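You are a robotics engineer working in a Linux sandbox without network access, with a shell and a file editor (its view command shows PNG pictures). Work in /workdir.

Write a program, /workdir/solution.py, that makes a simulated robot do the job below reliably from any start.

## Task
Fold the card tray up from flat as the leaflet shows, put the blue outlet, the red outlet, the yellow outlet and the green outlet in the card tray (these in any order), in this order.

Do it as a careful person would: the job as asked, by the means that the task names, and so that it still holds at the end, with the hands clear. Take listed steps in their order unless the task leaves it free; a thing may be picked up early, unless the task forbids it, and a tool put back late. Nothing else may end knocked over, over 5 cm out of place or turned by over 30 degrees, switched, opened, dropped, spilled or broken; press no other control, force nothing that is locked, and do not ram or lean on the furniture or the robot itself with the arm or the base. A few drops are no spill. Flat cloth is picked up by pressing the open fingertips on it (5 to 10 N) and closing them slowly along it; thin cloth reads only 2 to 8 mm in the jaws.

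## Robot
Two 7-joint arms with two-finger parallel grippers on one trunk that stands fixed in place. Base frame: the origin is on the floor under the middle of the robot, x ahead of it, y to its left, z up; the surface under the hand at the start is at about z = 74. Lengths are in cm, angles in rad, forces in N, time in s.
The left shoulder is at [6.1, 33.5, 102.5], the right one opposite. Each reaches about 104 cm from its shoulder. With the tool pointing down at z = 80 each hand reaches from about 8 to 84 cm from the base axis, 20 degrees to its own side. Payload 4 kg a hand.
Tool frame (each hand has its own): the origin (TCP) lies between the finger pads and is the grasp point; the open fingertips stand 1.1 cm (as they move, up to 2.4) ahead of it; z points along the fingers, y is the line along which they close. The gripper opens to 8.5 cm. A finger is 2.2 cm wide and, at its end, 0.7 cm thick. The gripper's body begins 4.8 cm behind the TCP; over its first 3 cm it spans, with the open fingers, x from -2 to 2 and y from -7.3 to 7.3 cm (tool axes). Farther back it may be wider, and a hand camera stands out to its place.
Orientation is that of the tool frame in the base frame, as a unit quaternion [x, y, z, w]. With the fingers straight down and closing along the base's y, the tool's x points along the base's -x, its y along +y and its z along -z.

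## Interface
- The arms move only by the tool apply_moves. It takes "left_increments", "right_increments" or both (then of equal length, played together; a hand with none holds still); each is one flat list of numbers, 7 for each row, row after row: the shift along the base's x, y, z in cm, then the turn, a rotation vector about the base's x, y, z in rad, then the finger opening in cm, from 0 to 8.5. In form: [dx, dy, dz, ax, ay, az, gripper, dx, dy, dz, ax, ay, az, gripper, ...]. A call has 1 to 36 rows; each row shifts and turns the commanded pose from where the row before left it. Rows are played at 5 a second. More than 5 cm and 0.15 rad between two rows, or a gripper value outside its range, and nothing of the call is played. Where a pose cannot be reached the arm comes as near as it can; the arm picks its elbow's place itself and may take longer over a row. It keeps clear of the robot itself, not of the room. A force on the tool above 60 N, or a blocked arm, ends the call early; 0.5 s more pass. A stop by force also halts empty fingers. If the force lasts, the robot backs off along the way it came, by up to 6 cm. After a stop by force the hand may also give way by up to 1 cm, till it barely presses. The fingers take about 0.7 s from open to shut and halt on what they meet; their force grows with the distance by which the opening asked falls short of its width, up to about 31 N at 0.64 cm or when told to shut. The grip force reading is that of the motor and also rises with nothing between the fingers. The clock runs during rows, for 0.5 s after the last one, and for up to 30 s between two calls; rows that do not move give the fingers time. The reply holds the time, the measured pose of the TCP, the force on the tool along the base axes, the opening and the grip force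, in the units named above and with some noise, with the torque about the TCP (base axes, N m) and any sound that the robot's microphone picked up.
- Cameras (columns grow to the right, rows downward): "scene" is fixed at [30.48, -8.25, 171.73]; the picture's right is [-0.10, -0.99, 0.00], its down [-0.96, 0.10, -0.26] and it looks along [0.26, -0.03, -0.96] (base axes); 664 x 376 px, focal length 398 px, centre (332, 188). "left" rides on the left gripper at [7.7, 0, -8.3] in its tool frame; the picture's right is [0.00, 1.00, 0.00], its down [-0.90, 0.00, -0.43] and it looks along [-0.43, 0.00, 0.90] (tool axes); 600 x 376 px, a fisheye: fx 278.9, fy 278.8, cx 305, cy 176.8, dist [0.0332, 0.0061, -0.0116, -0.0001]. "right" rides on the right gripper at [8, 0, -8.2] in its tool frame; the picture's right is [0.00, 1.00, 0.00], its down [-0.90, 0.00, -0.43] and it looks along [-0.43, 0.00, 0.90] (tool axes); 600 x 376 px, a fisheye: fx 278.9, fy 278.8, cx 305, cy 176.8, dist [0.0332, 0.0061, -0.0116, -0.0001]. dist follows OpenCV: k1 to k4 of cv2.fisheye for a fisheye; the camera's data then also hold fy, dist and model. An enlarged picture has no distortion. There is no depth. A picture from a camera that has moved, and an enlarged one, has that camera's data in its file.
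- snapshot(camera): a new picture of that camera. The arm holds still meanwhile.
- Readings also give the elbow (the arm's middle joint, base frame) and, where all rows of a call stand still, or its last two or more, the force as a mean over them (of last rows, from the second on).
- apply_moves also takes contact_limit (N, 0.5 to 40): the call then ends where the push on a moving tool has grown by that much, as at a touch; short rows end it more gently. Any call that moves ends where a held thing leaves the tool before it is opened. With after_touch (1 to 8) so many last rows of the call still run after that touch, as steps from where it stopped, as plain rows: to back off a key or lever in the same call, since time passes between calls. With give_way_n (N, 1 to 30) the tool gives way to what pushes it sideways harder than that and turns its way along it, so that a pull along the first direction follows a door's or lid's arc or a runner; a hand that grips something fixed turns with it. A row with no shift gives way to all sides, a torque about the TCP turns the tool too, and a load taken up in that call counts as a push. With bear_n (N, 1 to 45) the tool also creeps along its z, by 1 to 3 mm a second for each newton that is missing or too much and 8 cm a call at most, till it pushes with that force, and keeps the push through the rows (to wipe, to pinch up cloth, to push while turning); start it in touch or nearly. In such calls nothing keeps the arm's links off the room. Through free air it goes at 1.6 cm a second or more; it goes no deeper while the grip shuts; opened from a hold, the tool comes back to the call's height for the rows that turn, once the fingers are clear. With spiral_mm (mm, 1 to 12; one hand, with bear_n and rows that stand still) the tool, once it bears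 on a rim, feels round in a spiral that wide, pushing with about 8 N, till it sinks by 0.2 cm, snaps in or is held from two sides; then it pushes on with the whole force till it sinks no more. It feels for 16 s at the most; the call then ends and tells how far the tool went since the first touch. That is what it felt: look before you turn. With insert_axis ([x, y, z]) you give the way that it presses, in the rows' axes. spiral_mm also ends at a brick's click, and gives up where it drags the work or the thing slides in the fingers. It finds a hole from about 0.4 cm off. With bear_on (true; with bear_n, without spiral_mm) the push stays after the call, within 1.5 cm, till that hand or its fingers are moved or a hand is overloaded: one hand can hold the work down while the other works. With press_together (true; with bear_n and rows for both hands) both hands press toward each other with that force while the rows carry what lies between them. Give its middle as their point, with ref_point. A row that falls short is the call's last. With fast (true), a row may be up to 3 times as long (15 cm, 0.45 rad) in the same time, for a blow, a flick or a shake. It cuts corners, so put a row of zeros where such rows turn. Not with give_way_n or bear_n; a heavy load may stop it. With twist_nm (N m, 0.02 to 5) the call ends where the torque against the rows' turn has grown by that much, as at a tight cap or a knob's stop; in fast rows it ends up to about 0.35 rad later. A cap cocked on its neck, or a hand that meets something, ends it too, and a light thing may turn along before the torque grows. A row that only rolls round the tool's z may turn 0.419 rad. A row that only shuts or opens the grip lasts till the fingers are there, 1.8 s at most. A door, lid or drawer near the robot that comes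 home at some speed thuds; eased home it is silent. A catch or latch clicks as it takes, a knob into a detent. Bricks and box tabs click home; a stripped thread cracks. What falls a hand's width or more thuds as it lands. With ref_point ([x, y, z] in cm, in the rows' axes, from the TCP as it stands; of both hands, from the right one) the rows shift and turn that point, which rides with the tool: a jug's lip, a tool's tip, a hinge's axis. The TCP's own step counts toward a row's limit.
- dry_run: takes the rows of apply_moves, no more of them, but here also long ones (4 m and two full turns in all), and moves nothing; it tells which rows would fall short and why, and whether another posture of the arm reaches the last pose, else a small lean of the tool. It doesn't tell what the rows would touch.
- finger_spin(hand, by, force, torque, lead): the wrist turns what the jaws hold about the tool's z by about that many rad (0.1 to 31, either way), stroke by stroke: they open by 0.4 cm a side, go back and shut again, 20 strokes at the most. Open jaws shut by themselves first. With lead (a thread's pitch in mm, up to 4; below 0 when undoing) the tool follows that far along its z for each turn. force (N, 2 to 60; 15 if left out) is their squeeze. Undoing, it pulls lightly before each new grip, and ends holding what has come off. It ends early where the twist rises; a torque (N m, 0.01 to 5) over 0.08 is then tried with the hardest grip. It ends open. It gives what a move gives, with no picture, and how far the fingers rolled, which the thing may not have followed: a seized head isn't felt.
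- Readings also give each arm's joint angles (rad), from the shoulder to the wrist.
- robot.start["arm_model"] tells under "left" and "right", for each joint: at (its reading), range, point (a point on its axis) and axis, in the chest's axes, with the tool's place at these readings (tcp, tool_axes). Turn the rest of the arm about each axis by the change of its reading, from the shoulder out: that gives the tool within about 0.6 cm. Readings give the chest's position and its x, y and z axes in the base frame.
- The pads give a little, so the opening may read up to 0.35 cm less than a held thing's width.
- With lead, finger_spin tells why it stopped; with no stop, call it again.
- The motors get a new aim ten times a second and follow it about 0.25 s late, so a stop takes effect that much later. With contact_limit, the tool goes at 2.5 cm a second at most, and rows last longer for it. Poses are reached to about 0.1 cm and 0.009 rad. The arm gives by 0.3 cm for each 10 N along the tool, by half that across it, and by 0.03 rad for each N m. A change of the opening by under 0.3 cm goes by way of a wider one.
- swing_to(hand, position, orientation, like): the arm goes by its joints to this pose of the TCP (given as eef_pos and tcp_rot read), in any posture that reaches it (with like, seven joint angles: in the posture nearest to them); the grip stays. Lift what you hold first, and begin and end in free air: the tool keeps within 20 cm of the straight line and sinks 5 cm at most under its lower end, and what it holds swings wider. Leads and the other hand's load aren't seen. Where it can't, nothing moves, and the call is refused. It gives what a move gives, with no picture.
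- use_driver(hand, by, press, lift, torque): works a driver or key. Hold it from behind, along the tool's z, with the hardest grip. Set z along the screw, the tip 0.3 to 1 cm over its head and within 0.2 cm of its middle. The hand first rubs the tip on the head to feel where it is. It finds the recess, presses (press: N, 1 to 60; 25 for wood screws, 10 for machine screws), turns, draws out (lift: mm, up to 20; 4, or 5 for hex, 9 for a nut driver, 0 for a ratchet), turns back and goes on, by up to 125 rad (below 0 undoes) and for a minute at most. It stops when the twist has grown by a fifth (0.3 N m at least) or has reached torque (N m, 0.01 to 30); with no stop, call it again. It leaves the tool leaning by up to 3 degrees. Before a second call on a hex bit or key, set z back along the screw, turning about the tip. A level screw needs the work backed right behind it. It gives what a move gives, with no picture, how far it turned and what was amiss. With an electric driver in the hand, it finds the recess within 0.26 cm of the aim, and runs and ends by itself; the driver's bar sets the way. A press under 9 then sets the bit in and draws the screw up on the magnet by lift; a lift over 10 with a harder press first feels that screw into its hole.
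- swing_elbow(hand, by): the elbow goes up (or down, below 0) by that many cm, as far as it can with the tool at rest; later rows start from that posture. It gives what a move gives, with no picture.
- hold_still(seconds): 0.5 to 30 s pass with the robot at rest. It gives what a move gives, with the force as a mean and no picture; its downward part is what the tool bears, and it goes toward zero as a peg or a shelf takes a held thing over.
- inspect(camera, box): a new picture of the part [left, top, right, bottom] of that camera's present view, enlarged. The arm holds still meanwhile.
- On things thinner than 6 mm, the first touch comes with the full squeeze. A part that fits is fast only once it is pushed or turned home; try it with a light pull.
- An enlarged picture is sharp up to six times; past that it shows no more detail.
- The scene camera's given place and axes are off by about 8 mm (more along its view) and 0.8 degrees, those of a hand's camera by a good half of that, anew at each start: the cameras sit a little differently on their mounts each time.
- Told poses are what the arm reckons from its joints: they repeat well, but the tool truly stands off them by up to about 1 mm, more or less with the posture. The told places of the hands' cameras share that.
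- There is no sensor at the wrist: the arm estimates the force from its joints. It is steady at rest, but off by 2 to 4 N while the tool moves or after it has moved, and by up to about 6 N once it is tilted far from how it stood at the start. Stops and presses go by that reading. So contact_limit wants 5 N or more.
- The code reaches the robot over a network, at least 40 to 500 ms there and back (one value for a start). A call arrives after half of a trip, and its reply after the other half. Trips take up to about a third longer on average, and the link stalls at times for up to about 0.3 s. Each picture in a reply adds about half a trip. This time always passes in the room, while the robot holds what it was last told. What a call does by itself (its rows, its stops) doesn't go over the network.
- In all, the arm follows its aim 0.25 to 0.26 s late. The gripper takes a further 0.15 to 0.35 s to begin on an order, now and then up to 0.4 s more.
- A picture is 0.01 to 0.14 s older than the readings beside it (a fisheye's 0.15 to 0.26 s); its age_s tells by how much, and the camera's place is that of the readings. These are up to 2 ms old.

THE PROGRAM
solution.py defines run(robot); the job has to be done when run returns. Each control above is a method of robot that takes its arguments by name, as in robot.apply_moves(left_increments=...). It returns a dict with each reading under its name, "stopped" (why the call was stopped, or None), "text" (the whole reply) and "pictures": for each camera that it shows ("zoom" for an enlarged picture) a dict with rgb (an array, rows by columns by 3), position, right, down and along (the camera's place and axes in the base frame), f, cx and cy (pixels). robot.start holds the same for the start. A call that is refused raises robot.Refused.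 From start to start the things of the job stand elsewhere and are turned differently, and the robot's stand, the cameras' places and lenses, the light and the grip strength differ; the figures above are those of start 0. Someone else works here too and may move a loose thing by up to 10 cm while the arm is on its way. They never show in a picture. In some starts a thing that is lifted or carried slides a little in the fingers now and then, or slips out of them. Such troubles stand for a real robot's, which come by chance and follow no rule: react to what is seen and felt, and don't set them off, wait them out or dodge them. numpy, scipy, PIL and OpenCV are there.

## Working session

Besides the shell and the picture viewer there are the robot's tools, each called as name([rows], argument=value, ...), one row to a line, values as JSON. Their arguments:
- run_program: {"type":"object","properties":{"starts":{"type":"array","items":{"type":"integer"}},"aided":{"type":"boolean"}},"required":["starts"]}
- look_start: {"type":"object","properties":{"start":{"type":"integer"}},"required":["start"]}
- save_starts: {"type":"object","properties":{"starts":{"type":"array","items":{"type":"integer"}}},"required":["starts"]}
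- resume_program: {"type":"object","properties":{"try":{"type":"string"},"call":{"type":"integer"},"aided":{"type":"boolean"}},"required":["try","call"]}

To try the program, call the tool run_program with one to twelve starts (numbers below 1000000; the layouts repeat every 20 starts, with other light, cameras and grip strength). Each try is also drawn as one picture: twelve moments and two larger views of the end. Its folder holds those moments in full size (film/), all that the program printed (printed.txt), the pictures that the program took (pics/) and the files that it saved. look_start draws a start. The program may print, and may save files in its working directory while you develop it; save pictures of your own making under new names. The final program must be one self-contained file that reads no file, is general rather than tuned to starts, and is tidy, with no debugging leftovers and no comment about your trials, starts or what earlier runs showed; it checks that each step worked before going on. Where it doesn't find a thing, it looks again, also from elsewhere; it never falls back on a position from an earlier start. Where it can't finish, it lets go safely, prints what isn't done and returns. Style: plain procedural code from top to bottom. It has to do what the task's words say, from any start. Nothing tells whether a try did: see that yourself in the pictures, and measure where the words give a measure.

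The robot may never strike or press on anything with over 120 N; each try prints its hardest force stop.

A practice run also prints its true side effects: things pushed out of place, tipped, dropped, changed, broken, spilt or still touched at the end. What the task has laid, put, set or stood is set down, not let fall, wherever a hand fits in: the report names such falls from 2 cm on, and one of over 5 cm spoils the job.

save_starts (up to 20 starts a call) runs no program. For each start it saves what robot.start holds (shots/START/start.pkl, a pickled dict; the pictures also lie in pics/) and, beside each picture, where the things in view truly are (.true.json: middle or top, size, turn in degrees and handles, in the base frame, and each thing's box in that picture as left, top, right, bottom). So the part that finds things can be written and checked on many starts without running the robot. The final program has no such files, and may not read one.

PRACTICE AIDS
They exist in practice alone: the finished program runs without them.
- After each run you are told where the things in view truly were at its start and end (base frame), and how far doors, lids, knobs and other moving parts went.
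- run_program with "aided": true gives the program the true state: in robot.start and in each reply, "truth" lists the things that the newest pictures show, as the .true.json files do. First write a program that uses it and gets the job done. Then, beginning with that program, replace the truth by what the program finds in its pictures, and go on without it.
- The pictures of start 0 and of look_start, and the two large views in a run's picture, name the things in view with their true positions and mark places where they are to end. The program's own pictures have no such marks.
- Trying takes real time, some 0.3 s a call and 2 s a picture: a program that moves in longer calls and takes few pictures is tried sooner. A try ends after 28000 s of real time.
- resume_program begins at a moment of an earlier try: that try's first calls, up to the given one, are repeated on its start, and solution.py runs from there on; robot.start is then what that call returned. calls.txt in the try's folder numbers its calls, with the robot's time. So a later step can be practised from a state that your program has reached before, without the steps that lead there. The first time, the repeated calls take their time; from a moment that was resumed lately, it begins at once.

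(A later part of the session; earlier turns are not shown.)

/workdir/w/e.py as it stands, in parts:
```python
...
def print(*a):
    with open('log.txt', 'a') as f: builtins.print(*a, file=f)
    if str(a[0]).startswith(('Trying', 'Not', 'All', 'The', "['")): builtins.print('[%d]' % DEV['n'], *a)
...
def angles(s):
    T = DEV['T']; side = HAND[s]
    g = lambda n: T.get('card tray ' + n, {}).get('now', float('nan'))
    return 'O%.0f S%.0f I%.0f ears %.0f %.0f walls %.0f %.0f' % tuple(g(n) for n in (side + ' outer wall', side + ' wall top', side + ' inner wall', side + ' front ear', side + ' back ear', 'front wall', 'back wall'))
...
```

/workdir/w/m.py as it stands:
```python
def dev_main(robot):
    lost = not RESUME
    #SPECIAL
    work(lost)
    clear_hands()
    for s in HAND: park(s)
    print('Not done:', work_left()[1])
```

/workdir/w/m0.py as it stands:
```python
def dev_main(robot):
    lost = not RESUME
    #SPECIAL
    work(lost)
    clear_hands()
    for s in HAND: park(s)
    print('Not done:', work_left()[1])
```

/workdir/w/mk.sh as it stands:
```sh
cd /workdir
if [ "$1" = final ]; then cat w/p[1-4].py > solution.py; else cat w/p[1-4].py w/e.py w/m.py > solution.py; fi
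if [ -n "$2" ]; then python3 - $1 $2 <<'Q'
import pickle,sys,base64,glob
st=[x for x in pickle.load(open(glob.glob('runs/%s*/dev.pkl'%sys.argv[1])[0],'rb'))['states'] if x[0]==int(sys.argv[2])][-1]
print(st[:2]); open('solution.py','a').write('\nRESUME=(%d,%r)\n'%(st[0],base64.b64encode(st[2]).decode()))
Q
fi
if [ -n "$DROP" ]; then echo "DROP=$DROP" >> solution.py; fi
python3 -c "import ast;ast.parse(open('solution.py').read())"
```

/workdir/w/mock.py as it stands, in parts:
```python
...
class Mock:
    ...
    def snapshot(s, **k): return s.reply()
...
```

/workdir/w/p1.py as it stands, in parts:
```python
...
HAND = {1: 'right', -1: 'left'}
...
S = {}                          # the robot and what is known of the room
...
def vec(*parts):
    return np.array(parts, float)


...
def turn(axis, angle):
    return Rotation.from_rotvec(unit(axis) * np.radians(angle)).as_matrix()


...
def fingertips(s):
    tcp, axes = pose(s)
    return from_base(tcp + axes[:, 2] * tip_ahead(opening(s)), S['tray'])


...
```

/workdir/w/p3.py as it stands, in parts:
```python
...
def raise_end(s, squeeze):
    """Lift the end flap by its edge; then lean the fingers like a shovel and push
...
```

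run_program(starts=[73,93,61,62,63,64], aided=true)

```text
start 73: the program ran to its end; ended at 1132 s after 485 calls; force stops 0; side effects: none; picture: runs/050_start73/film.png
truly, at the start (base frame, cm): card tray middle [37.9, -0.8, 74.1], turned -96.0 degrees; blue outlet middle [65.1, 19.7, 76.9], turned -180.0 degrees; card tray inside top [38.3, -0.8, 74.3], turned -96.0 degrees; red outlet middle [59.6, 5.5, 76.9], turned 179.0 degrees; yellow outlet middle [64.3, -6.5, 76.9], turned 89.0 degrees; green outlet middle [63.0, -20.0, 76.9], turned -9.0 degrees; card tray left back ear middle [49.1, 11.7, 74.1], turned to 0.0 degrees (shut 90.0, open 0.0); card tray right back ear middle [46.4, -15.2, 74.1], turned to 0.0 degrees (shut 90.0, open 0.0); card tray left wall top middle [39.6, 17.1, 74.1], turned to 0.0 degrees (shut 90.0, open 0.0); card tray left inner wall middle [40.0, 20.8, 74.1], turned to 0.0 degrees (shut 90.0, open 0.0); card tray left outer wall middle [39.3, 13.4, 74.1], turned to 0.0 degrees (shut 90.0, open 0.0); card tray right inner wall middle [35.7, -22.4, 74.1], turned to 0.0 degrees (shut 90.0, open 0.0); card tray right wall top middle [36.1, -18.7, 74.1], turned to 0.0 degrees (shut 90.0, open 0.0); card tray right outer wall middle [36.5, -15.0, 74.1], turned to 0.0 degrees (shut 90.0, open 0.0); card tray back wall middle [47.9, -1.8, 74.1], turned to 0.0 degrees (shut 90.0, open 0.0); card tray left front ear middle [29.3, 13.6, 74.1], turned to 0.0 degrees (shut 90.0, open 0.0)
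truly, at the end (base frame, cm): card tray middle [38.8, 5.4, 74.1], turned -95.0 degrees; blue outlet middle [42.2, 10.4, 77.2], turned 175.0 degrees; card tray inside top [39.2, 5.4, 74.3], turned -95.0 degrees; red outlet middle [36.2, 10.7, 77.2], turned 176.0 degrees; yellow outlet middle [41.7, 1.1, 77.2], turned 175.0 degrees; green outlet middle [35.2, 0.3, 77.2], turned -4.0 degrees; lamp barrel middle [50.4, -63.5, 75.6], turned -90.0 degrees; frosted lens middle [50.4, -72.5, 75.2], turned -90.0 degrees; heat sink middle [62.4, -70.5, 75.2], turned -90.0 degrees; card tray left wall top middle [39.6, 15.9, 81.0], turned to 88.4 degrees (shut 90.0, open 0.0); glare ring middle [50.4, -81.5, 74.9], turned -90.0 degrees; card tray left outer wall middle [39.7, 16.2, 77.6], turned to 89.6 degrees (shut 90.0, open 0.0); card tray left front ear middle [35.8, 16.2, 77.6], turned to 89.6 degrees (shut 90.0, open 0.0)
truly, parts that move: card tray left back ear turns from 90 (shut) to 0 (open) degrees: 0 at the start, -28 to 145.4 on the way, 89.6 at the end; card tray right back ear turns from 90 (shut) to 0 (open) degrees: 0 at the start, -28 to 146 on the way, 89.6 at the end; card tray left wall top turns from 90 (shut) to 0 (open) degrees: 0 at the start, -0.1 to 98.2 on the way, 88.4 at the end; card tray left inner wall turns from 90 (shut) to 0 (open) degrees: 0 at the start, -0.1 to 110.4 on the way, 91 at the end; card tray left outer wall turns from 90 (shut) to 0 (open) degrees: 0 at the start, 0 to 90.4 on the way, 89.6 at the end; card tray right inner wall turns from 90 (shut) to 0 (open) degrees: 0 at the start, 0 to 108.8 on the way, 91.2 at the end; card tray right wall top turns from 90 (shut) to 0 (open) degrees: 0 at the start, 0 to 97.4 on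 the way, 88.2 at the end; card tray right outer wall turns from 90 (shut) to 0 (open) degrees: 0 at the start, 0 to 90.4 on the way, 89.6 at the end
[111] Trying again, since the long wall stands at only 16 degrees
[423] Trying again, since the outlet slipped out of the fingers
[485] Not done: []

start 93: the program ran to its end; ended at 969 s after 432 calls; force stops 0; side effects: none; picture: runs/050_start93/film.png
truly, at the start (base frame, cm): card tray middle [37.9, -0.8, 74.1], turned -96.0 degrees; blue outlet middle [65.1, 19.7, 76.9], turned -180.0 degrees; card tray inside top [38.3, -0.8, 74.3], turned -96.0 degrees; red outlet middle [59.6, 5.5, 76.9], turned 179.0 degrees; yellow outlet middle [64.3, -6.5, 76.9], turned 89.0 degrees; green outlet middle [63.0, -20.0, 76.9], turned -9.0 degrees; card tray right back ear middle [46.4, -15.2, 74.1], turned to 0.0 degrees (shut 90.0, open 0.0); card tray right inner wall middle [35.7, -22.4, 74.1], turned to 0.0 degrees (shut 90.0, open 0.0); card tray right wall top middle [36.1, -18.7, 74.1], turned to 0.0 degrees (shut 90.0, open 0.0); card tray left outer wall middle [39.3, 13.4, 74.1], turned to 0.0 degrees (shut 90.0, open 0.0); card tray left wall top middle [39.6, 17.1, 74.1], turned to 0.0 degrees (shut 90.0, open 0.0); card tray right outer wall middle [36.5, -15.0, 74.1], turned to 0.0 degrees (shut 90.0, open 0.0); card tray left back ear middle [49.1, 11.7, 74.1], turned to 0.0 degrees (shut 90.0, open 0.0); card tray left inner wall middle [40.0, 20.8, 74.1], turned to 0.0 degrees (shut 90.0, open 0.0); card tray left front ear middle [29.3, 13.6, 74.1], turned to 0.0 degrees (shut 90.0, open 0.0); card tray back wall middle [47.9, -1.8, 74.1], turned to 0.0 degrees (shut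 90.0, open 0.0)
truly, at the end (base frame, cm): card tray middle [38.9, 5.0, 74.1], turned -89.0 degrees; blue outlet middle [42.0, 1.2, 77.2], turned -179.0 degrees; card tray inside top [39.3, 5.0, 74.3], turned -89.0 degrees; red outlet middle [41.9, 9.7, 77.2], turned -179.0 degrees; yellow outlet middle [36.0, 8.7, 77.2], turned 0.0 degrees; green outlet middle [35.7, 0.1, 77.2], turned 1.0 degrees; lamp barrel middle [50.4, -63.5, 75.6], turned -90.0 degrees; frosted lens middle [50.4, -72.5, 75.2], turned -90.0 degrees; heat sink middle [62.4, -70.5, 75.2], turned -90.0 degrees; card tray left wall top middle [38.8, 15.5, 81.0], turned to 88.7 degrees (shut 90.0, open 0.0); glare ring middle [50.4, -81.5, 74.9], turned -90.0 degrees; card tray left outer wall middle [38.8, 15.8, 77.6], turned to 89.6 degrees (shut 90.0, open 0.0)
truly, parts that move: card tray right back ear turns from 90 (shut) to 0 (open) degrees: 0 at the start, -27.9 to 145 on the way, 89.6 at the end; card tray right inner wall turns from 90 (shut) to 0 (open) degrees: 0 at the start, 0 to 108.8 on the way, 91.6 at the end; card tray right wall top turns from 90 (shut) to 0 (open) degrees: 0 at the start, 0 to 97.6 on the way, 87.8 at the end; card tray left outer wall turns from 90 (shut) to 0 (open) degrees: 0 at the start, 0 to 90.4 on the way, 89.6 at the end; card tray left wall top turns from 90 (shut) to 0 (open) degrees: 0 at the start, -0.1 to 95.4 on the way, 88.7 at the end; card tray right outer wall turns from 90 (shut) to 0 (open) degrees: 0 at the start, 0 to 90.4 on the way, 89.6 at the end; card tray left back ear turns from 90 (shut) to 0 (open) degrees: 0 at the start, -27.9 to 146.4 on the way, 89.6 at the end; card tray left inner wall turns from 90 (shut) to 0 (open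) degrees: 0 at the start, -0.1 to 109.5 on the way, 90.7 at the end
[324] Trying again, since the red outlet is not where the hand looks
[432] Not done: []

start 61: the program ran to its end; ended at 1156 s after 397 calls; force stops 0; side effects: none; picture: runs/050_start61/film.png
truly, at the start (base frame, cm): card tray middle [41.4, 13.9, 74.1], turned -77.0 degrees; blue outlet middle [63.6, 16.2, 76.9], turned -17.0 degrees; card tray inside top [41.7, 14.0, 74.3], turned -77.0 degrees; red outlet middle [67.3, 3.5, 76.9], turned -79.0 degrees; yellow outlet middle [72.2, 17.2, 76.9], turned -1.0 degrees; green outlet middle [60.6, -14.8, 76.9], turned -63.0 degrees; card tray right inner wall middle [46.4, -7.1, 74.1], turned to 0.0 degrees (shut 90.0, open 0.0); card tray right wall top middle [45.5, -3.6, 74.1], turned to 0.0 degrees (shut 90.0, open 0.0); card tray right outer wall middle [44.7, 0.1, 74.1], turned to 0.0 degrees (shut 90.0, open 0.0); card tray right front ear middle [34.8, -1.5, 74.1], turned to 0.0 degrees (shut 90.0, open 0.0); card tray right back ear middle [54.1, 3.1, 74.1], turned to 0.0 degrees (shut 90.0, open 0.0); card tray left back ear middle [47.9, 29.4, 74.1], turned to 0.0 degrees (shut 90.0, open 0.0); card tray left wall top middle [37.2, 31.4, 74.1], turned to 0.0 degrees (shut 90.0, open 0.0); card tray left outer wall middle [38.1, 27.8, 74.1], turned to 0.0 degrees (shut 90.0, open 0.0); card tray left inner wall middle [36.3, 35.0, 74.1], turned to 0.0 degrees (shut 90.0, open 0.0); card tray front wall middle [31.6, 11.6, 74.1], turned to 0.0 degrees (shut 90.0, open 0.0)
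truly, at the end (base frame, cm): card tray middle [46.4, 17.2, 74.1], turned -90.0 degrees; blue outlet middle [63.6, 16.2, 76.9], turned -17.0 degrees; card tray inside top [46.8, 17.2, 74.3], turned -90.0 degrees; red outlet middle [67.3, 3.5, 76.9], turned -79.0 degrees; yellow outlet middle [72.2, 17.2, 76.9], turned -1.0 degrees; green outlet middle [60.6, -14.8, 76.9], turned -63.0 degrees; lamp barrel middle [55.4, -48.5, 75.6], turned -90.0 degrees; card tray left inner wall middle [46.3, 38.9, 74.2], turned to -0.0 degrees (shut 90.0, open 0.0); frosted lens middle [55.4, -57.5, 75.2], turned -90.0 degrees; card tray left wall top middle [46.3, 35.2, 74.2], turned to -0.0 degrees (shut 90.0, open 0.0); card tray left front ear middle [42.5, 28.0, 77.6], turned to 84.9 degrees (shut 90.0, open 0.0); glare ring middle [55.4, -66.5, 74.9], turned -90.0 degrees; card tray left outer wall middle [46.4, 31.5, 74.2], turned to 0.0 degrees (shut 90.0, open 0.0); card tray left back ear middle [50.2, 28.0, 77.6], turned to 85.9 degrees (shut 90.0, open 0.0); heat sink middle [67.4, -55.5, 75.2], turned -90.0 degrees; diode board middle [65.4, -66.0, 74.9], turned -90.0 degrees
truly, parts that move: card tray right inner wall turns from 90 (shut) to 0 (open) degrees: 0 at the start, 0 to 14 on the way, 5.1 at the end; card tray right wall top turns from 90 (shut) to 0 (open) degrees: 0 at the start, 0 to 123.1 on the way, 71.8 at the end; card tray right outer wall turns from 90 (shut) to 0 (open) degrees: 0 at the start, 0 to 13.4 on the way, 6.1 at the end; card tray right front ear turns from 90 (shut) to 0 (open) degrees: 0 at the start, -27.9 to 144.9 on the way, 85.4 at the end; card tray right back ear turns from 90 (shut) to 0 (open) degrees: 0 at the start,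 -35.5 to 146.4 on the way, 86.1 at the end; card tray left back ear turns from 90 (shut) to 0 (open) degrees: 0 at the start, -35.5 to 146.8 on the way, 85.9 at the end; card tray left wall top turns from 90 (shut) to 0 (open) degrees: 0 at the start, 0 to 0 on the way, -0 at the end; card tray left outer wall turns from 90 (shut) to 0 (open) degrees: 0 at the start, 0 to 0.1 on the way, 0 at the end
[248] Trying again, since the end wall is not under the fingers
[283] Trying again, since the end wall is not under the fingers
[318] Trying again, since the end wall is not under the fingers
[353] Trying again, since the end wall is not under the fingers
[388] Trying again, since the end wall is not under the fingers
[397] Not done: ['fold the end', 'fold the end', 'put in the blue outlet', 'put in the red outlet', 'put in the yellow outlet', 'put in the green outlet']

start 62: the program ran to its end; ended at 1075 s after 397 calls; force stops 0; side effects: none; picture: runs/050_start62/film.png
truly, at the start (base frame, cm): card tray middle [43.9, 1.6, 74.1], turned -97.0 degrees; blue outlet middle [64.0, 14.1, 76.9], turned -163.0 degrees; card tray inside top [44.3, 1.6, 74.3], turned -97.0 degrees; red outlet middle [62.6, 2.5, 76.9], turned -98.0 degrees; yellow outlet middle [59.3, -14.4, 76.9], turned 11.0 degrees; green outlet middle [58.9, -24.9, 76.9], turned -103.0 degrees; card tray left outer wall middle [45.7, 15.8, 74.1], turned to 0.0 degrees (shut 90.0, open 0.0); card tray left wall top middle [46.2, 19.5, 74.1], turned to 0.0 degrees (shut 90.0, open 0.0); card tray left front ear middle [35.8, 16.3, 74.1], turned to 0.0 degrees (shut 90.0, open 0.0); card tray left inner wall middle [46.7, 23.1, 74.1], turned to 0.0 degrees (shut 90.0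, open 0.0); card tray right inner wall middle [41.1, -19.8, 74.1], turned to 0.0 degrees (shut 90.0, open 0.0); card tray left back ear middle [55.5, 13.7, 74.1], turned to 0.0 degrees (shut 90.0, open 0.0); card tray right wall top middle [41.5, -16.2, 74.1], turned to 0.0 degrees (shut 90.0, open 0.0); card tray right back ear middle [52.0, -13.0, 74.1], turned to 0.0 degrees (shut 90.0, open 0.0); card tray right outer wall middle [42.0, -12.5, 74.1], turned to 0.0 degrees (shut 90.0, open 0.0); card tray front wall middle [33.9, 3.0, 74.1], turned to 0.0 degrees (shut 90.0, open 0.0)
truly, at the end (base frame, cm): card tray middle [41.5, 6.1, 74.1], turned -101.0 degrees; blue outlet middle [64.0, 14.1, 76.9], turned -163.0 degrees; card tray inside top [41.9, 6.1, 74.3], turned -101.0 degrees; red outlet middle [62.6, 2.5, 76.9], turned -98.0 degrees; yellow outlet middle [59.3, -14.4, 76.9], turned 11.0 degrees; green outlet middle [58.9, -24.9, 76.9], turned -103.0 degrees; lamp barrel middle [50.4, -63.5, 75.6], turned -90.0 degrees; frosted lens middle [50.4, -72.5, 75.2], turned -90.0 degrees; card tray left inner wall middle [45.5, 27.4, 74.2], turned to -0.1 degrees (shut 90.0, open 0.0); card tray left wall top middle [44.8, 23.8, 74.2], turned to -0.1 degrees (shut 90.0, open 0.0); heat sink middle [62.4, -70.5, 75.2], turned -90.0 degrees; glare ring middle [50.4, -81.5, 74.9], turned -90.0 degrees; card tray left front ear middle [39.6, 17.4, 77.7], turned to 84.7 degrees (shut 90.0, open 0.0); card tray left outer wall middle [44.1, 20.1, 74.2], turned to 0.1 degrees (shut 90.0, open 0.0)
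truly, parts that move: card tray left outer wall turns from 90 (shut) to 0 (open) degrees: 0 at the start, 0 to 0.1 on the way, 0.1 at the end; card tray left wall top turns from 90 (shut) to 0 (open) degrees: 0 at the start, -0.1 to 0 on the way, -0.1 at the end; card tray left front ear turns from 90 (shut) to 0 (open) degrees: 0 at the start, -27.9 to 144.8 on the way, 84.7 at the end; card tray left inner wall turns from 90 (shut) to 0 (open) degrees: 0 at the start, -0.1 to 0 on the way, -0.1 at the end; card tray right inner wall turns from 90 (shut) to 0 (open) degrees: 0 at the start, 0 to 15.1 on the way, 6 at the end; card tray left back ear turns from 90 (shut) to 0 (open) degrees: 0 at the start, -30.7 to 144.8 on the way, 84.8 at the end; card tray right wall top turns from 90 (shut) to 0 (open) degrees: 0 at the start, 0 to 122 on the way, 70.5 at the end; card tray right back ear turns from 90 (shut) to 0 (open) degrees: 0 at the start, -30.7 to 144.6 on the way, 85.2 at the end
[248] Trying again, since the end wall is not under the fingers
[283] Trying again, since the end wall is not under the fingers
[318] Trying again, since the end wall is not under the fingers
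[353] Trying again, since the end wall is not under the fingers
[388] Trying again, since the end wall is not under the fingers
[397] Not done: ['fold the end', 'fold the end', 'put in the blue outlet', 'put in the red outlet', 'put in the yellow outlet', 'put in the green outlet']

start 63: the program ran to its end; ended at 1155 s after 414 calls; force stops 0; side effects: none; picture: runs/050_start63/film.png
truly, at the start (base frame, cm): card tray middle [42.7, 2.4, 74.1], turned -69.0 degrees; blue outlet middle [58.9, 28.6, 76.9], turned 17.0 degrees; card tray inside top [43.1, 2.6, 74.3], turned -69.0 degrees; red outlet middle [69.3, 17.4, 76.9], turned -165.0 degrees; yellow outlet middle [68.0, 4.7, 76.9], turned -17.0 degrees; green outlet middle [64.1, -8.8, 76.9], turned -97.0 degrees; card tray left back ear middle [47.1, 18.6, 74.1], turned to 0.0 degrees (shut 90.0, open 0.0); card tray right outer wall middle [47.9, -10.8, 74.1], turned to 0.0 degrees (shut 90.0, open 0.0); card tray right front ear middle [38.3, -13.7, 74.1], turned to 0.0 degrees (shut 90.0, open 0.0); card tray right wall top middle [49.2, -14.3, 74.1], turned to 0.0 degrees (shut 90.0, open 0.0); card tray right inner wall middle [50.6, -17.8, 74.1], turned to 0.0 degrees (shut 90.0, open 0.0); card tray left inner wall middle [34.9, 22.6, 74.1], turned to 0.0 degrees (shut 90.0, open 0.0); card tray left wall top middle [36.2, 19.2, 74.1], turned to 0.0 degrees (shut 90.0, open 0.0); card tray right back ear middle [56.8, -6.5, 74.1], turned to 0.0 degrees (shut 90.0, open 0.0); card tray front wall middle [33.3, -1.2, 74.1], turned to 0.0 degrees (shut 90.0, open 0.0); card tray left outer wall middle [37.6, 15.7, 74.1], turned to 0.0 degrees (shut 90.0, open 0.0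)
truly, at the end (base frame, cm): card tray middle [42.8, 8.8, 74.1], turned -74.0 degrees; blue outlet middle [58.9, 28.6, 76.9], turned 17.0 degrees; card tray inside top [43.2, 8.9, 74.3], turned -74.0 degrees; red outlet middle [69.3, 17.4, 76.9], turned -165.0 degrees; yellow outlet middle [68.0, 4.7, 76.9], turned -17.0 degrees; green outlet middle [64.1, -8.8, 76.9], turned -97.0 degrees; lamp barrel middle [55.4, -48.5, 75.6], turned -90.0 degrees; frosted lens middle [55.4, -57.5, 75.2], turned -90.0 degrees; glare ring middle [55.4, -66.5, 74.9], turned -90.0 degrees; card tray left inner wall middle [36.9, 29.6, 74.2], turned to -0.0 degrees (shut 90.0, open 0.0); card tray left wall top middle [37.9, 26.1, 74.2], turned to -0.1 degrees (shut 90.0, open 0.0); heat sink middle [67.4, -55.5, 75.2], turned -90.0 degrees; card tray left back ear middle [43.7, 20.2, 77.7], turned to 85.5 degrees (shut 90.0, open 0.0); card tray left outer wall middle [38.9, 22.5, 74.2], turned to 0.1 degrees (shut 90.0, open 0.0); diode board middle [65.4, -66.0, 74.9], turned -90.0 degrees; card tray left front ear middle [36.1, 18.1, 77.6], turned to 83.7 degrees (shut 90.0, open 0.0)
truly, parts that move: card tray left back ear turns from 90 (shut) to 0 (open) degrees: 0 at the start, -29.7 to 145.6 on the way, 85.5 at the end; card tray right outer wall turns from 90 (shut) to 0 (open) degrees: 0 at the start, 0 to 12.3 on the way, 6.2 at the end; card tray right front ear turns from 90 (shut) to 0 (open) degrees: 0 at the start, -27.9 to 146.3 on the way, 85.8 at the end; card tray right wall top turns from 90 (shut) to 0 (open) degrees: 0 at the start, 0 to 123.6 on the way, 71.5 at the end; card tray right inner wall turns from 90 (shut) to 0 (open) degrees: 0 at the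 start, 0 to 13.7 on the way, 4 at the end; card tray left inner wall turns from 90 (shut) to 0 (open) degrees: 0 at the start, 0 to 0 on the way, -0 at the end; card tray left wall top turns from 90 (shut) to 0 (open) degrees: 0 at the start, -0.1 to 0 on the way, -0.1 at the end; card tray right back ear turns from 90 (shut) to 0 (open) degrees: 0 at the start, -29.7 to 145.8 on the way, 85.5 at the end
[265] Trying again, since the end wall is not under the fingers
[300] Trying again, since the end wall is not under the fingers
[335] Trying again, since the end wall is not under the fingers
[370] Trying again, since the end wall is not under the fingers
[405] Trying again, since the end wall is not under the fingers
[414] Not done: ['fold the end', 'fold the end', 'put in the blue outlet', 'put in the red outlet', 'put in the yellow outlet', 'put in the green outlet']

start 64: the program ran to its end; ended at 1237 s after 397 calls; force stops 0; side effects: none; picture: runs/050_start64/film.png
truly, at the start (base frame, cm): card tray middle [38.5, 1.5, 74.1], turned -70.0 degrees; blue outlet middle [60.3, 24.1, 76.9], turned 143.0 degrees; card tray inside top [38.9, 1.7, 74.3], turned -70.0 degrees; red outlet middle [62.6, 8.7, 76.9], turned 91.0 degrees; yellow outlet middle [60.7, -6.5, 76.9], turned 153.0 degrees; green outlet middle [74.0, -16.3, 76.9], turned 139.0 degrees; card tray right inner wall middle [45.8, -18.9, 74.1], turned to 0.0 degrees (shut 90.0, open 0.0); card tray right wall top middle [44.6, -15.4, 74.1], turned to 0.0 degrees (shut 90.0, open 0.0); card tray right back ear middle [52.4, -7.8, 74.1], turned to 0.0 degrees (shut 90.0, open 0.0); card tray right outer wall middle [43.3, -11.9, 74.1], turned to 0.0 degrees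 (shut 90.0, open 0.0); card tray left back ear middle [43.3, 17.6, 74.1], turned to 0.0 degrees (shut 90.0, open 0.0); card tray right front ear middle [33.7, -14.5, 74.1], turned to 0.0 degrees (shut 90.0, open 0.0); card tray back wall middle [48.0, 4.9, 74.1], turned to 0.0 degrees (shut 90.0, open 0.0); card tray leaflet middle [80.2, 14.2, 87.3], turned -93.0 degrees; card tray left inner wall middle [31.2, 21.9, 74.1], turned to 0.0 degrees (shut 90.0, open 0.0); card tray left wall top middle [32.4, 18.5, 74.1], turned to 0.0 degrees (shut 90.0, open 0.0)
truly, at the end (base frame, cm): card tray middle [44.0, 6.8, 74.1], turned -79.0 degrees; blue outlet middle [60.3, 24.1, 76.9], turned 143.0 degrees; card tray inside top [44.4, 6.9, 74.3], turned -79.0 degrees; red outlet middle [62.6, 8.7, 76.9], turned 91.0 degrees; yellow outlet middle [60.7, -6.5, 76.9], turned 153.0 degrees; green outlet middle [74.0, -16.3, 76.9], turned 139.0 degrees; lamp barrel middle [50.4, -53.5, 75.6], turned -90.0 degrees; frosted lens middle [50.4, -62.5, 75.2], turned -90.0 degrees; glare ring middle [50.4, -71.5, 74.9], turned -90.0 degrees; card tray left inner wall middle [40.0, 28.1, 74.2], turned to -0.0 degrees (shut 90.0, open 0.0); heat sink middle [62.4, -60.5, 75.2], turned -90.0 degrees; card tray left wall top middle [40.7, 24.5, 74.2], turned to -0.0 degrees (shut 90.0, open 0.0); diode board middle [60.4, -71.0, 74.9], turned -90.0 degrees; card tray left outer wall middle [41.4, 20.8, 74.2], turned to 0.0 degrees (shut 90.0, open 0.0); card tray left back ear middle [45.7, 18.0, 77.5], turned to 85.4 degrees (shut 90.0, open 0.0); card tray left front ear middle [38.2, 16.6, 77.6], turned to 85.0 degrees (shut 90.0, open 0.0)
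truly, parts that move: card tray right inner wall turns from 90 (shut) to 0 (open) degrees: 0 at the start, 0 to 12.6 on the way, 3.5 at the end; card tray right wall top turns from 90 (shut) to 0 (open) degrees: 0 at the start, 0 to 124.5 on the way, 72.1 at the end; card tray right back ear turns from 90 (shut) to 0 (open) degrees: 0 at the start, -42.4 to 147.2 on the way, 86.9 at the end; card tray right outer wall turns from 90 (shut) to 0 (open) degrees: 0 at the start, 0 to 12.1 on the way, 5.9 at the end; card tray left back ear turns from 90 (shut) to 0 (open) degrees: 0 at the start, -42.4 to 145.1 on the way, 85.4 at the end; card tray right front ear turns from 90 (shut) to 0 (open) degrees: 0 at the start, -27.9 to 144.9 on the way, 85.2 at the end; card tray back wall turns from 90 (shut) to 0 (open) degrees: 0 at the start, 0 to 150.6 on the way, 88.5 at the end; card tray left inner wall turns from 90 (shut) to 0 (open) degrees: 0 at the start, 0 to 0 on the way, -0 at the end
[248] Trying again, since the end wall is not under the fingers
[283] Trying again, since the end wall is not under the fingers
[318] Trying again, since the end wall is not under the fingers
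[353] Trying again, since the end wall is not under the fingers
[388] Trying again, since the end wall is not under the fingers
[397] Not done: ['fold the end', 'fold the end', 'put in the blue outlet', 'put in the red outlet', 'put in the yellow outlet', 'put in the green outlet']
```

```bash
cd /workdir/runs/050_start61; ls; sed -n '/close_end/,$p' log.txt | head -40; sed -n '205,250p' calls.txt | cut -c1-170; ls pics | tail -40 | tr '\n' ' '
```

```text
calls.txt
dev.pkl
film
film.png
log.txt
pics
printed.txt
solution.py
== [199] t=550 close_end(1, 0.67)
  see+1 [46.2, 17.4, -90.0] err[0.12, 0.1, 0.02] LBE=86 LFE=85 RBE=86 RFE=85
  see+1 [46.2, 17.4, -89.9] err[0.09, 0.08, 0.08] BW=83 FW=82 LBE=86 LFE=85 RBE=86 RFE=85
   pinned [-4.05  0.1   0.64] [-0.6, 0.9, -0.8, 2.0, 0.6, 0.5, -2.1]
   pinch 0.3
   pinch 0.33
  see+1 [46.2, 17.4, -90.0] err[0.04, 0.08, 0.04] BW=89 FW=88 LBE=86 LFE=85 RBE=86 RFE=85
== [225] t=609 raise_end(1, 0.67)
   angle ('end', 1) 56
== [239] t=649 roll_end(1,)
Trying again, since the end wall is not under the fingers
== [264] t=736 close_end(1, 0.82)
  see-1 [46.4, 17.3, -89.7] err[0.09, 0.04, 0.27] LBE=86 LFE=85 RBE=86 RFE=85 RIW=6 ROW=4 RWT=71
   pinned [-4.05 -0.09  0.65] [-0.6, 0.9, -0.8, 2.0, 0.6, 0.5, -2.1]
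== [273] t=758 roll_end(1,)
Trying again, since the end wall is not under the fingers
== [299] t=848 close_end(1, 0.52)
  see-1 [46.4, 17.3, -89.8] err[0.04, 0.01, 0.24] LBE=86 LFE=85 RBE=86 RFE=85 RIW=5 ROW=6 RWT=71
   pinned [-3.96  0.04  0.63] [-0.6, 0.9, -0.8, 2.0, 0.6, 0.5, -2.1]
== [308] t=870 roll_end(1,)
Trying again, since the end wall is not under the fingers
== [334] t=960 close_end(1, 0.67)
  see-1 [46.5, 17.3, -89.8] err[0.06, 0.04, 0.19] LBE=86 LFE=85 RBE=86 RFE=85 RIW=5 ROW=6 RWT=71
   pinned [-3.99  0.04  0.64] [-0.6, 0.9, -0.8, 2.0, 0.6, 0.5, -2.1]
== [343] t=982 roll_end(1,)
Trying again, since the end wall is not under the fingers
== [369] t=1066 close_end(1, 0.82)
  see-1 [46.5, 17.3, -89.9] err[0.07, -0.01, 0.14] LBE=86 LFE=85 RBE=86 RFE=85 RIW=5 ROW=6 RWT=72
   pinned [-4.09  0.04  0.65] [-0.6, 0.9, -0.8, 2.0, 0.6, 0.5, -2.1]
== [378] t=1088 roll_end(1,)
Trying again, since the end wall is not under the fingers
Not done: ['fold the end', 'fold the end', 'put in the blue outlet', 'put in the red outlet', 'put in the yellow outlet', 'put in the green outlet']
205 566.4 s apply_moves
206 570.0 s apply_moves
207 572.1 s apply_moves
208 573.5 s apply_moves
209 574.5 s apply_moves
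210 575.8 s hold_still
211 576.1 s snapshot
212 579.3 s apply_moves
213 582.5 s apply_moves
214 586.2 s apply_moves
215 589.2 s apply_moves
216 591.5 s apply_moves
217 594.8 s apply_moves
218 598.1 s apply_moves
219 601.1 s apply_moves
220 603.1 s swing_to
221 604.6 s apply_moves
222 605.6 s apply_moves
223 606.9 s hold_still
224 607.2 s snapshot
225 609.2 s apply_moves
226 612.0 s apply_moves
227 615.8 s apply_moves
228 617.9 s apply_moves
229 620.1 s apply_moves
230 622.3 s apply_moves
231 624.3 s apply_moves
232 627.6 s apply_moves
233 635.4 s apply_moves
234 639.2 s hold_still
235 643.6 s apply_moves
236 645.7 s apply_moves
237 647.0 s hold_still
238 647.2 s snapshot
239 648.8 s apply_moves
240 653.3 s apply_moves
241 660.5 s apply_moves
242 667.9 s apply_moves
243 669.9 s apply_moves
244 671.1 s apply_moves
245 673.7 s apply_moves
246 675.4 s apply_moves
247 679.2 s apply_moves
248 684.6 s apply_moves
249 687.6 s apply_moves
250 689.0 s apply_moves
202_left.json 202_left.png 206_left.json 206_left.png 215_left.json 215_left.png 237_left.json 237_left.png 243_right.json 243_right.png 253_right.json 253_right.png 267_right.json 267_right.png 282_right.json 282_right.png 304_right.json 304_right.png 306_left.json 306_left.png 313_left.json 313_left.png 341_right.json 341_right.png 343_left.json 343_left.png 351_left.json 351_left.png 379_right.json 379_right.png 381_left.json 381_left.png 388_left.json 388_left.png 415_right.json 415_right.png 418_left.json 418_left.png 425_left.json 425_left.png 
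```

View /workdir/runs/050_start61/film.png

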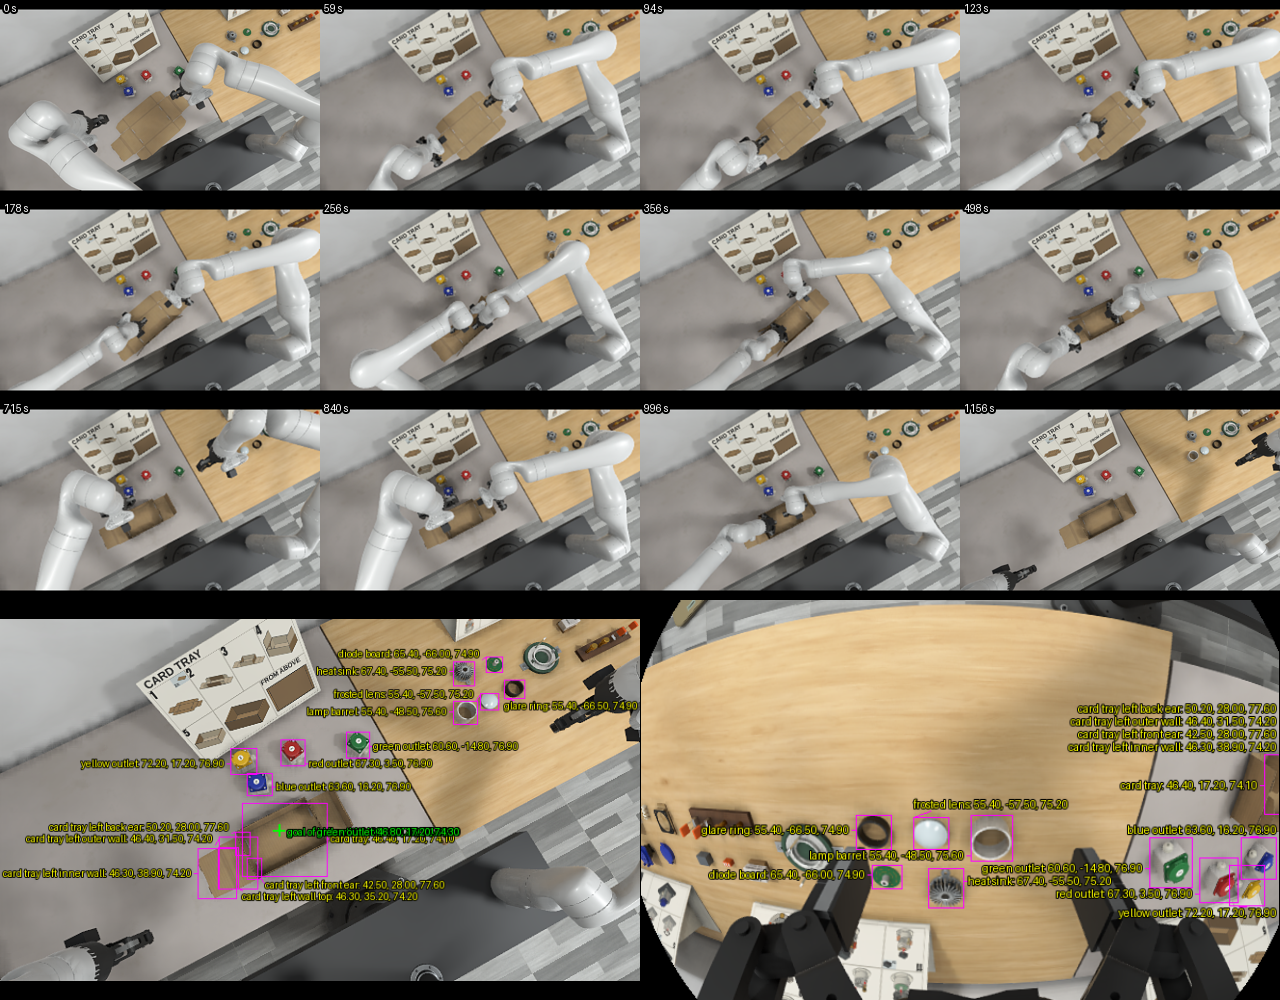

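```bash
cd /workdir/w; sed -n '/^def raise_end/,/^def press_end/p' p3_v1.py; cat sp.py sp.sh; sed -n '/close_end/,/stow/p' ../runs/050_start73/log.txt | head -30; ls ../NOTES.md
```

```text
def raise_end(s, squeeze):
    """Lift the end flap by its tip and stand it up against the ears."""
    finger, roll = get_under(s, vec(18.2 * s, 4.7, 0), s * U, -V, -s * U, 6.72, squeeze)
    way = []
    for a in (4, 7, 10, 15, 20, 30, 40, 50, 62, 75, 90):
        bend = min(0.7 * a, 14)
        along, last = np.interp(a, [62, 75], [6.4, 4.6]), a + 2 * bend
        reach = (6.8 * cos(a) + 0.75 * cos(a + bend) + along * cos(last)
                 + 0.15 * sin(last) - np.interp(a, [4, 15], [7.8, 7.5]))
        height = (6.8 * sin(a) + 0.75 * sin(a + bend) + along * sin(last)
                  - np.interp(a, [10, 50, 62, 75], [1, 1.8, 1.8, 0]))
        way.append(finger(reach, height, np.interp(a, [20, 50], [-5, 0]),
                          np.interp(a, [10, 50], [roll, 0])))
    go(s, way[:3], step=0.3)
    go(s, way[3:7], step=0.5)
    go(s, way[7:], step=0.7)
    go(s, way[:-6:-1], step=1.5)
    shift(s, turn(Z, S['tray'][2]) @ vec(3 * s, 0, 0))
    rise(s, 19)
    go(s, [overview(s)])
    S['folds']['top', s] = 12
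    S['folds']['end', s] = fold_angle(look(s), ('end', s), range(0, 75, 4))
    if S['folds']['end', s] < 20:
        S['folds']['end', s] = S['folds']['top', s] = 0
        raise Trouble('the end flap did not come up')


def roll_end(s):
    """Roll the inner wall over the ears and squeeze it home.

    One finger leads the inner wall round; the other one sets the outer wall
    upright before the inner one comes down."""
    def inner(u, height, gap, tilt):
        spot = (s * (u + gap / 2 * cos(tilt)), 0, height - gap / 2 * sin(tilt))
        return at(spot, tool_axes(vec(-s * sin(tilt), 0, -cos(tilt)), V), gap)

    if S['folds']['top', s] < 30:
        lead = [(24, 19, 6, 12), (24, 9, 6, 12), (19, 9.3, 6, 12), (15, 10.7, 6, 12),
                (12, 11.2, 6, 14), (9.8, 11.3, 6.5, 18), (7.9, 10.3, 7, 22),
                (6.6, 8.6, 7, 24)]
    else:                   # already half rolled
        lead = [(12, 19, 8, 30), (12, 8.8, 8, 30), (10.5, 8.8, 8, 30)]
    go(s, [inner(*row) for row in lead[:2]])
    settle(s)
    S['folds']['end', s] = S['folds']['top', s] = 55
    go(s, [inner(*row) for row in lead[2:]], step=0.7)
    go(s, [inner(6.4, 8.3, 5.6, 24), inner(6.4, 8.3, 5.1, 24), inner(6.1, 7.0, 5.05, 12),
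           inner(6.1, 5.75, 5.0, 4), inner(6.8, 3.9, 4.3, 0), inner(7.9, 2.4, 3.1, 0),
           inner(8.9, 2.0, 2.1, 0)], step=0.25, twist=0.04)
    for height in np.arange(2.2, 3.3, 0.25):
        go(s, [inner(10.45, height, 0, 0)] * 6)
        if opening(s) < 1.15:
            break
    thickness = opening(s)
    go(s, [inner(10.45, 1.9, 0, 0)], step=0.15)
    go(s, [inner(8.95, 1.9, 3, 0)] * 4)
    rise(s, 14)
    if thickness > 1.15:
        raise Trouble('the inner wall does not close on the ears')


def press_end(s):
def special():
    s = 1
    def tr(r, s_, way=None, **k):
        if s_ != s or DEV.get('in') or fingertips(s)[2] < 1: return
        S['robot'].snapshot(camera='scene')
        print('The', fingertips(s).round(1)[[0, 2]], 'g%.1f' % opening(s), 'F', (vec(*S['now'][HAND[s] + '_ft_force']) @ turn(Z, S['tray'][2])).round(0)[[0, 2]], angles(s), np.round(S['now'][HAND[s] + '_joint angles'][3:], 1))
    plain = go
    def split(s_, way, **k):
        if k.get('twist') == 0.08:
            for p in way: plain(s_, [p], **k); tr(0, s_)
        else: r = plain(s_, way, **k); tr(0, s_); return r
    globals()['go'] = split
    raise_end(s, 0.67)
    print('The', S['folds']['end', s])
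    bear(-s, 20); roll_end(s); press_end(s); globals()['go'] = plain; withdraw(s); withdraw(-s)
cd /workdir; python3 - <<'Q'
s=open('/workdir/w/m0.py').read()
open('/workdir/w/m.py','w').write(open('/workdir/w/sp.py').read()+s.replace('#SPECIAL','return special()'))
Q
sh w/mk.sh $1 $2; cp w/m0.py w/m.py
== [244] t=618 close_end(1, 0.67)
  see+1 [38.8, 5.4, -95.5] err[0.18, 0.12, -0.45] LBE=85 LFE=85 RBE=86 RFE=84
  see+1 [38.8, 5.4, -95.5] err[0.2, 0.12, -0.47] BW=84 FW=88 LBE=85 LFE=85 RBE=85 RFE=84
   pinned [-4.06 -0.01  0.66] [-0.2, 0.8, -0.8, 2.1, 0.6, 0.3, -2.4]
   pinch 0.32
   pinch 0.32
  see+1 [38.8, 5.4, -95.2] err[0.14, 0.12, -0.22] BW=88 FW=88 LBE=85 LFE=85 RBE=85 RFE=84
== [270] t=673 raise_end(1, 0.67)
   angle ('end', 1) 44
== [284] t=708 roll_end(1,)
   [294] heard: click, click
  see+1 [38.9, 5.2, -95.3] err[0.15, -0.03, -0.26] LBE=85 LFE=84 RBE=90 RFE=90 RIW=91 ROW=90 RWT=88
   angle ('end', 1) 90
== [306] t=768 close_end(-1, 0.67)
  see-1 [38.8, 5.1, -95.1] err[0.05, -0.13, -0.14] LBE=85 LFE=84 RBE=90 RFE=90 RIW=91 ROW=90 RWT=88
  see-1 [38.9, 5.1, -95.1] err[0.07, -0.09, -0.12] BW=86 FW=86 LBE=85 LFE=84 RBE=90 RFE=90 RIW=91 ROW=90 RWT=88
   pinned [4.07 0.06 0.66] [0.3, 0.8, -0.5, 2.1, 0.3, 0.1, -2.6]
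== [319] t=791 raise_end(-1, 0.67)
   angle ('end', -1) 40
== [333] t=828 roll_end(-1,)
   [345] heard: click, click
  see-1 [38.9, 5.3, -94.7] err[0.11, -0.05, 0.32] LBE=90 LFE=90 LIW=91 LOW=90 LWT=88 RBE=90 RFE=90 RIW=91 ROW=90 RWT=88
   angle ('end', -1) 90
== [357] t=891 stow('red',)
../NOTES.md
```

```bash
cd /workdir
cat > w/sp.py <<'Q'
def special():
    s = 1
    def tr(s_):
        if s_ != s or fingertips(s)[2] < 0.5: return
        S['robot'].snapshot(camera='scene')
        print('The', fingertips(s).round(1)[[0, 2]], 'F', (vec(*S['now'][HAND[s] + '_ft_force']) @ turn(Z, S['tray'][2])).round(0)[[0, 2]], angles(s).split('ears')[0])
    plain = go
    def split(s_, way, **k):
        if k.get('twist') == 0.08 or k.get('step') == 0.3 and len(way) == 3:
            for p in way: plain(s_, [p], **k); tr(s_)
        else: r = plain(s_, way, **k); tr(s_); return r
    globals()['go'] = split
    raise_end(s, 0.67)
    print('The', S['folds']['end', s])
Q
sh w/sp.sh 050_start61 225
```

```text
(225, 'raise_end(1, 0.67)')
```

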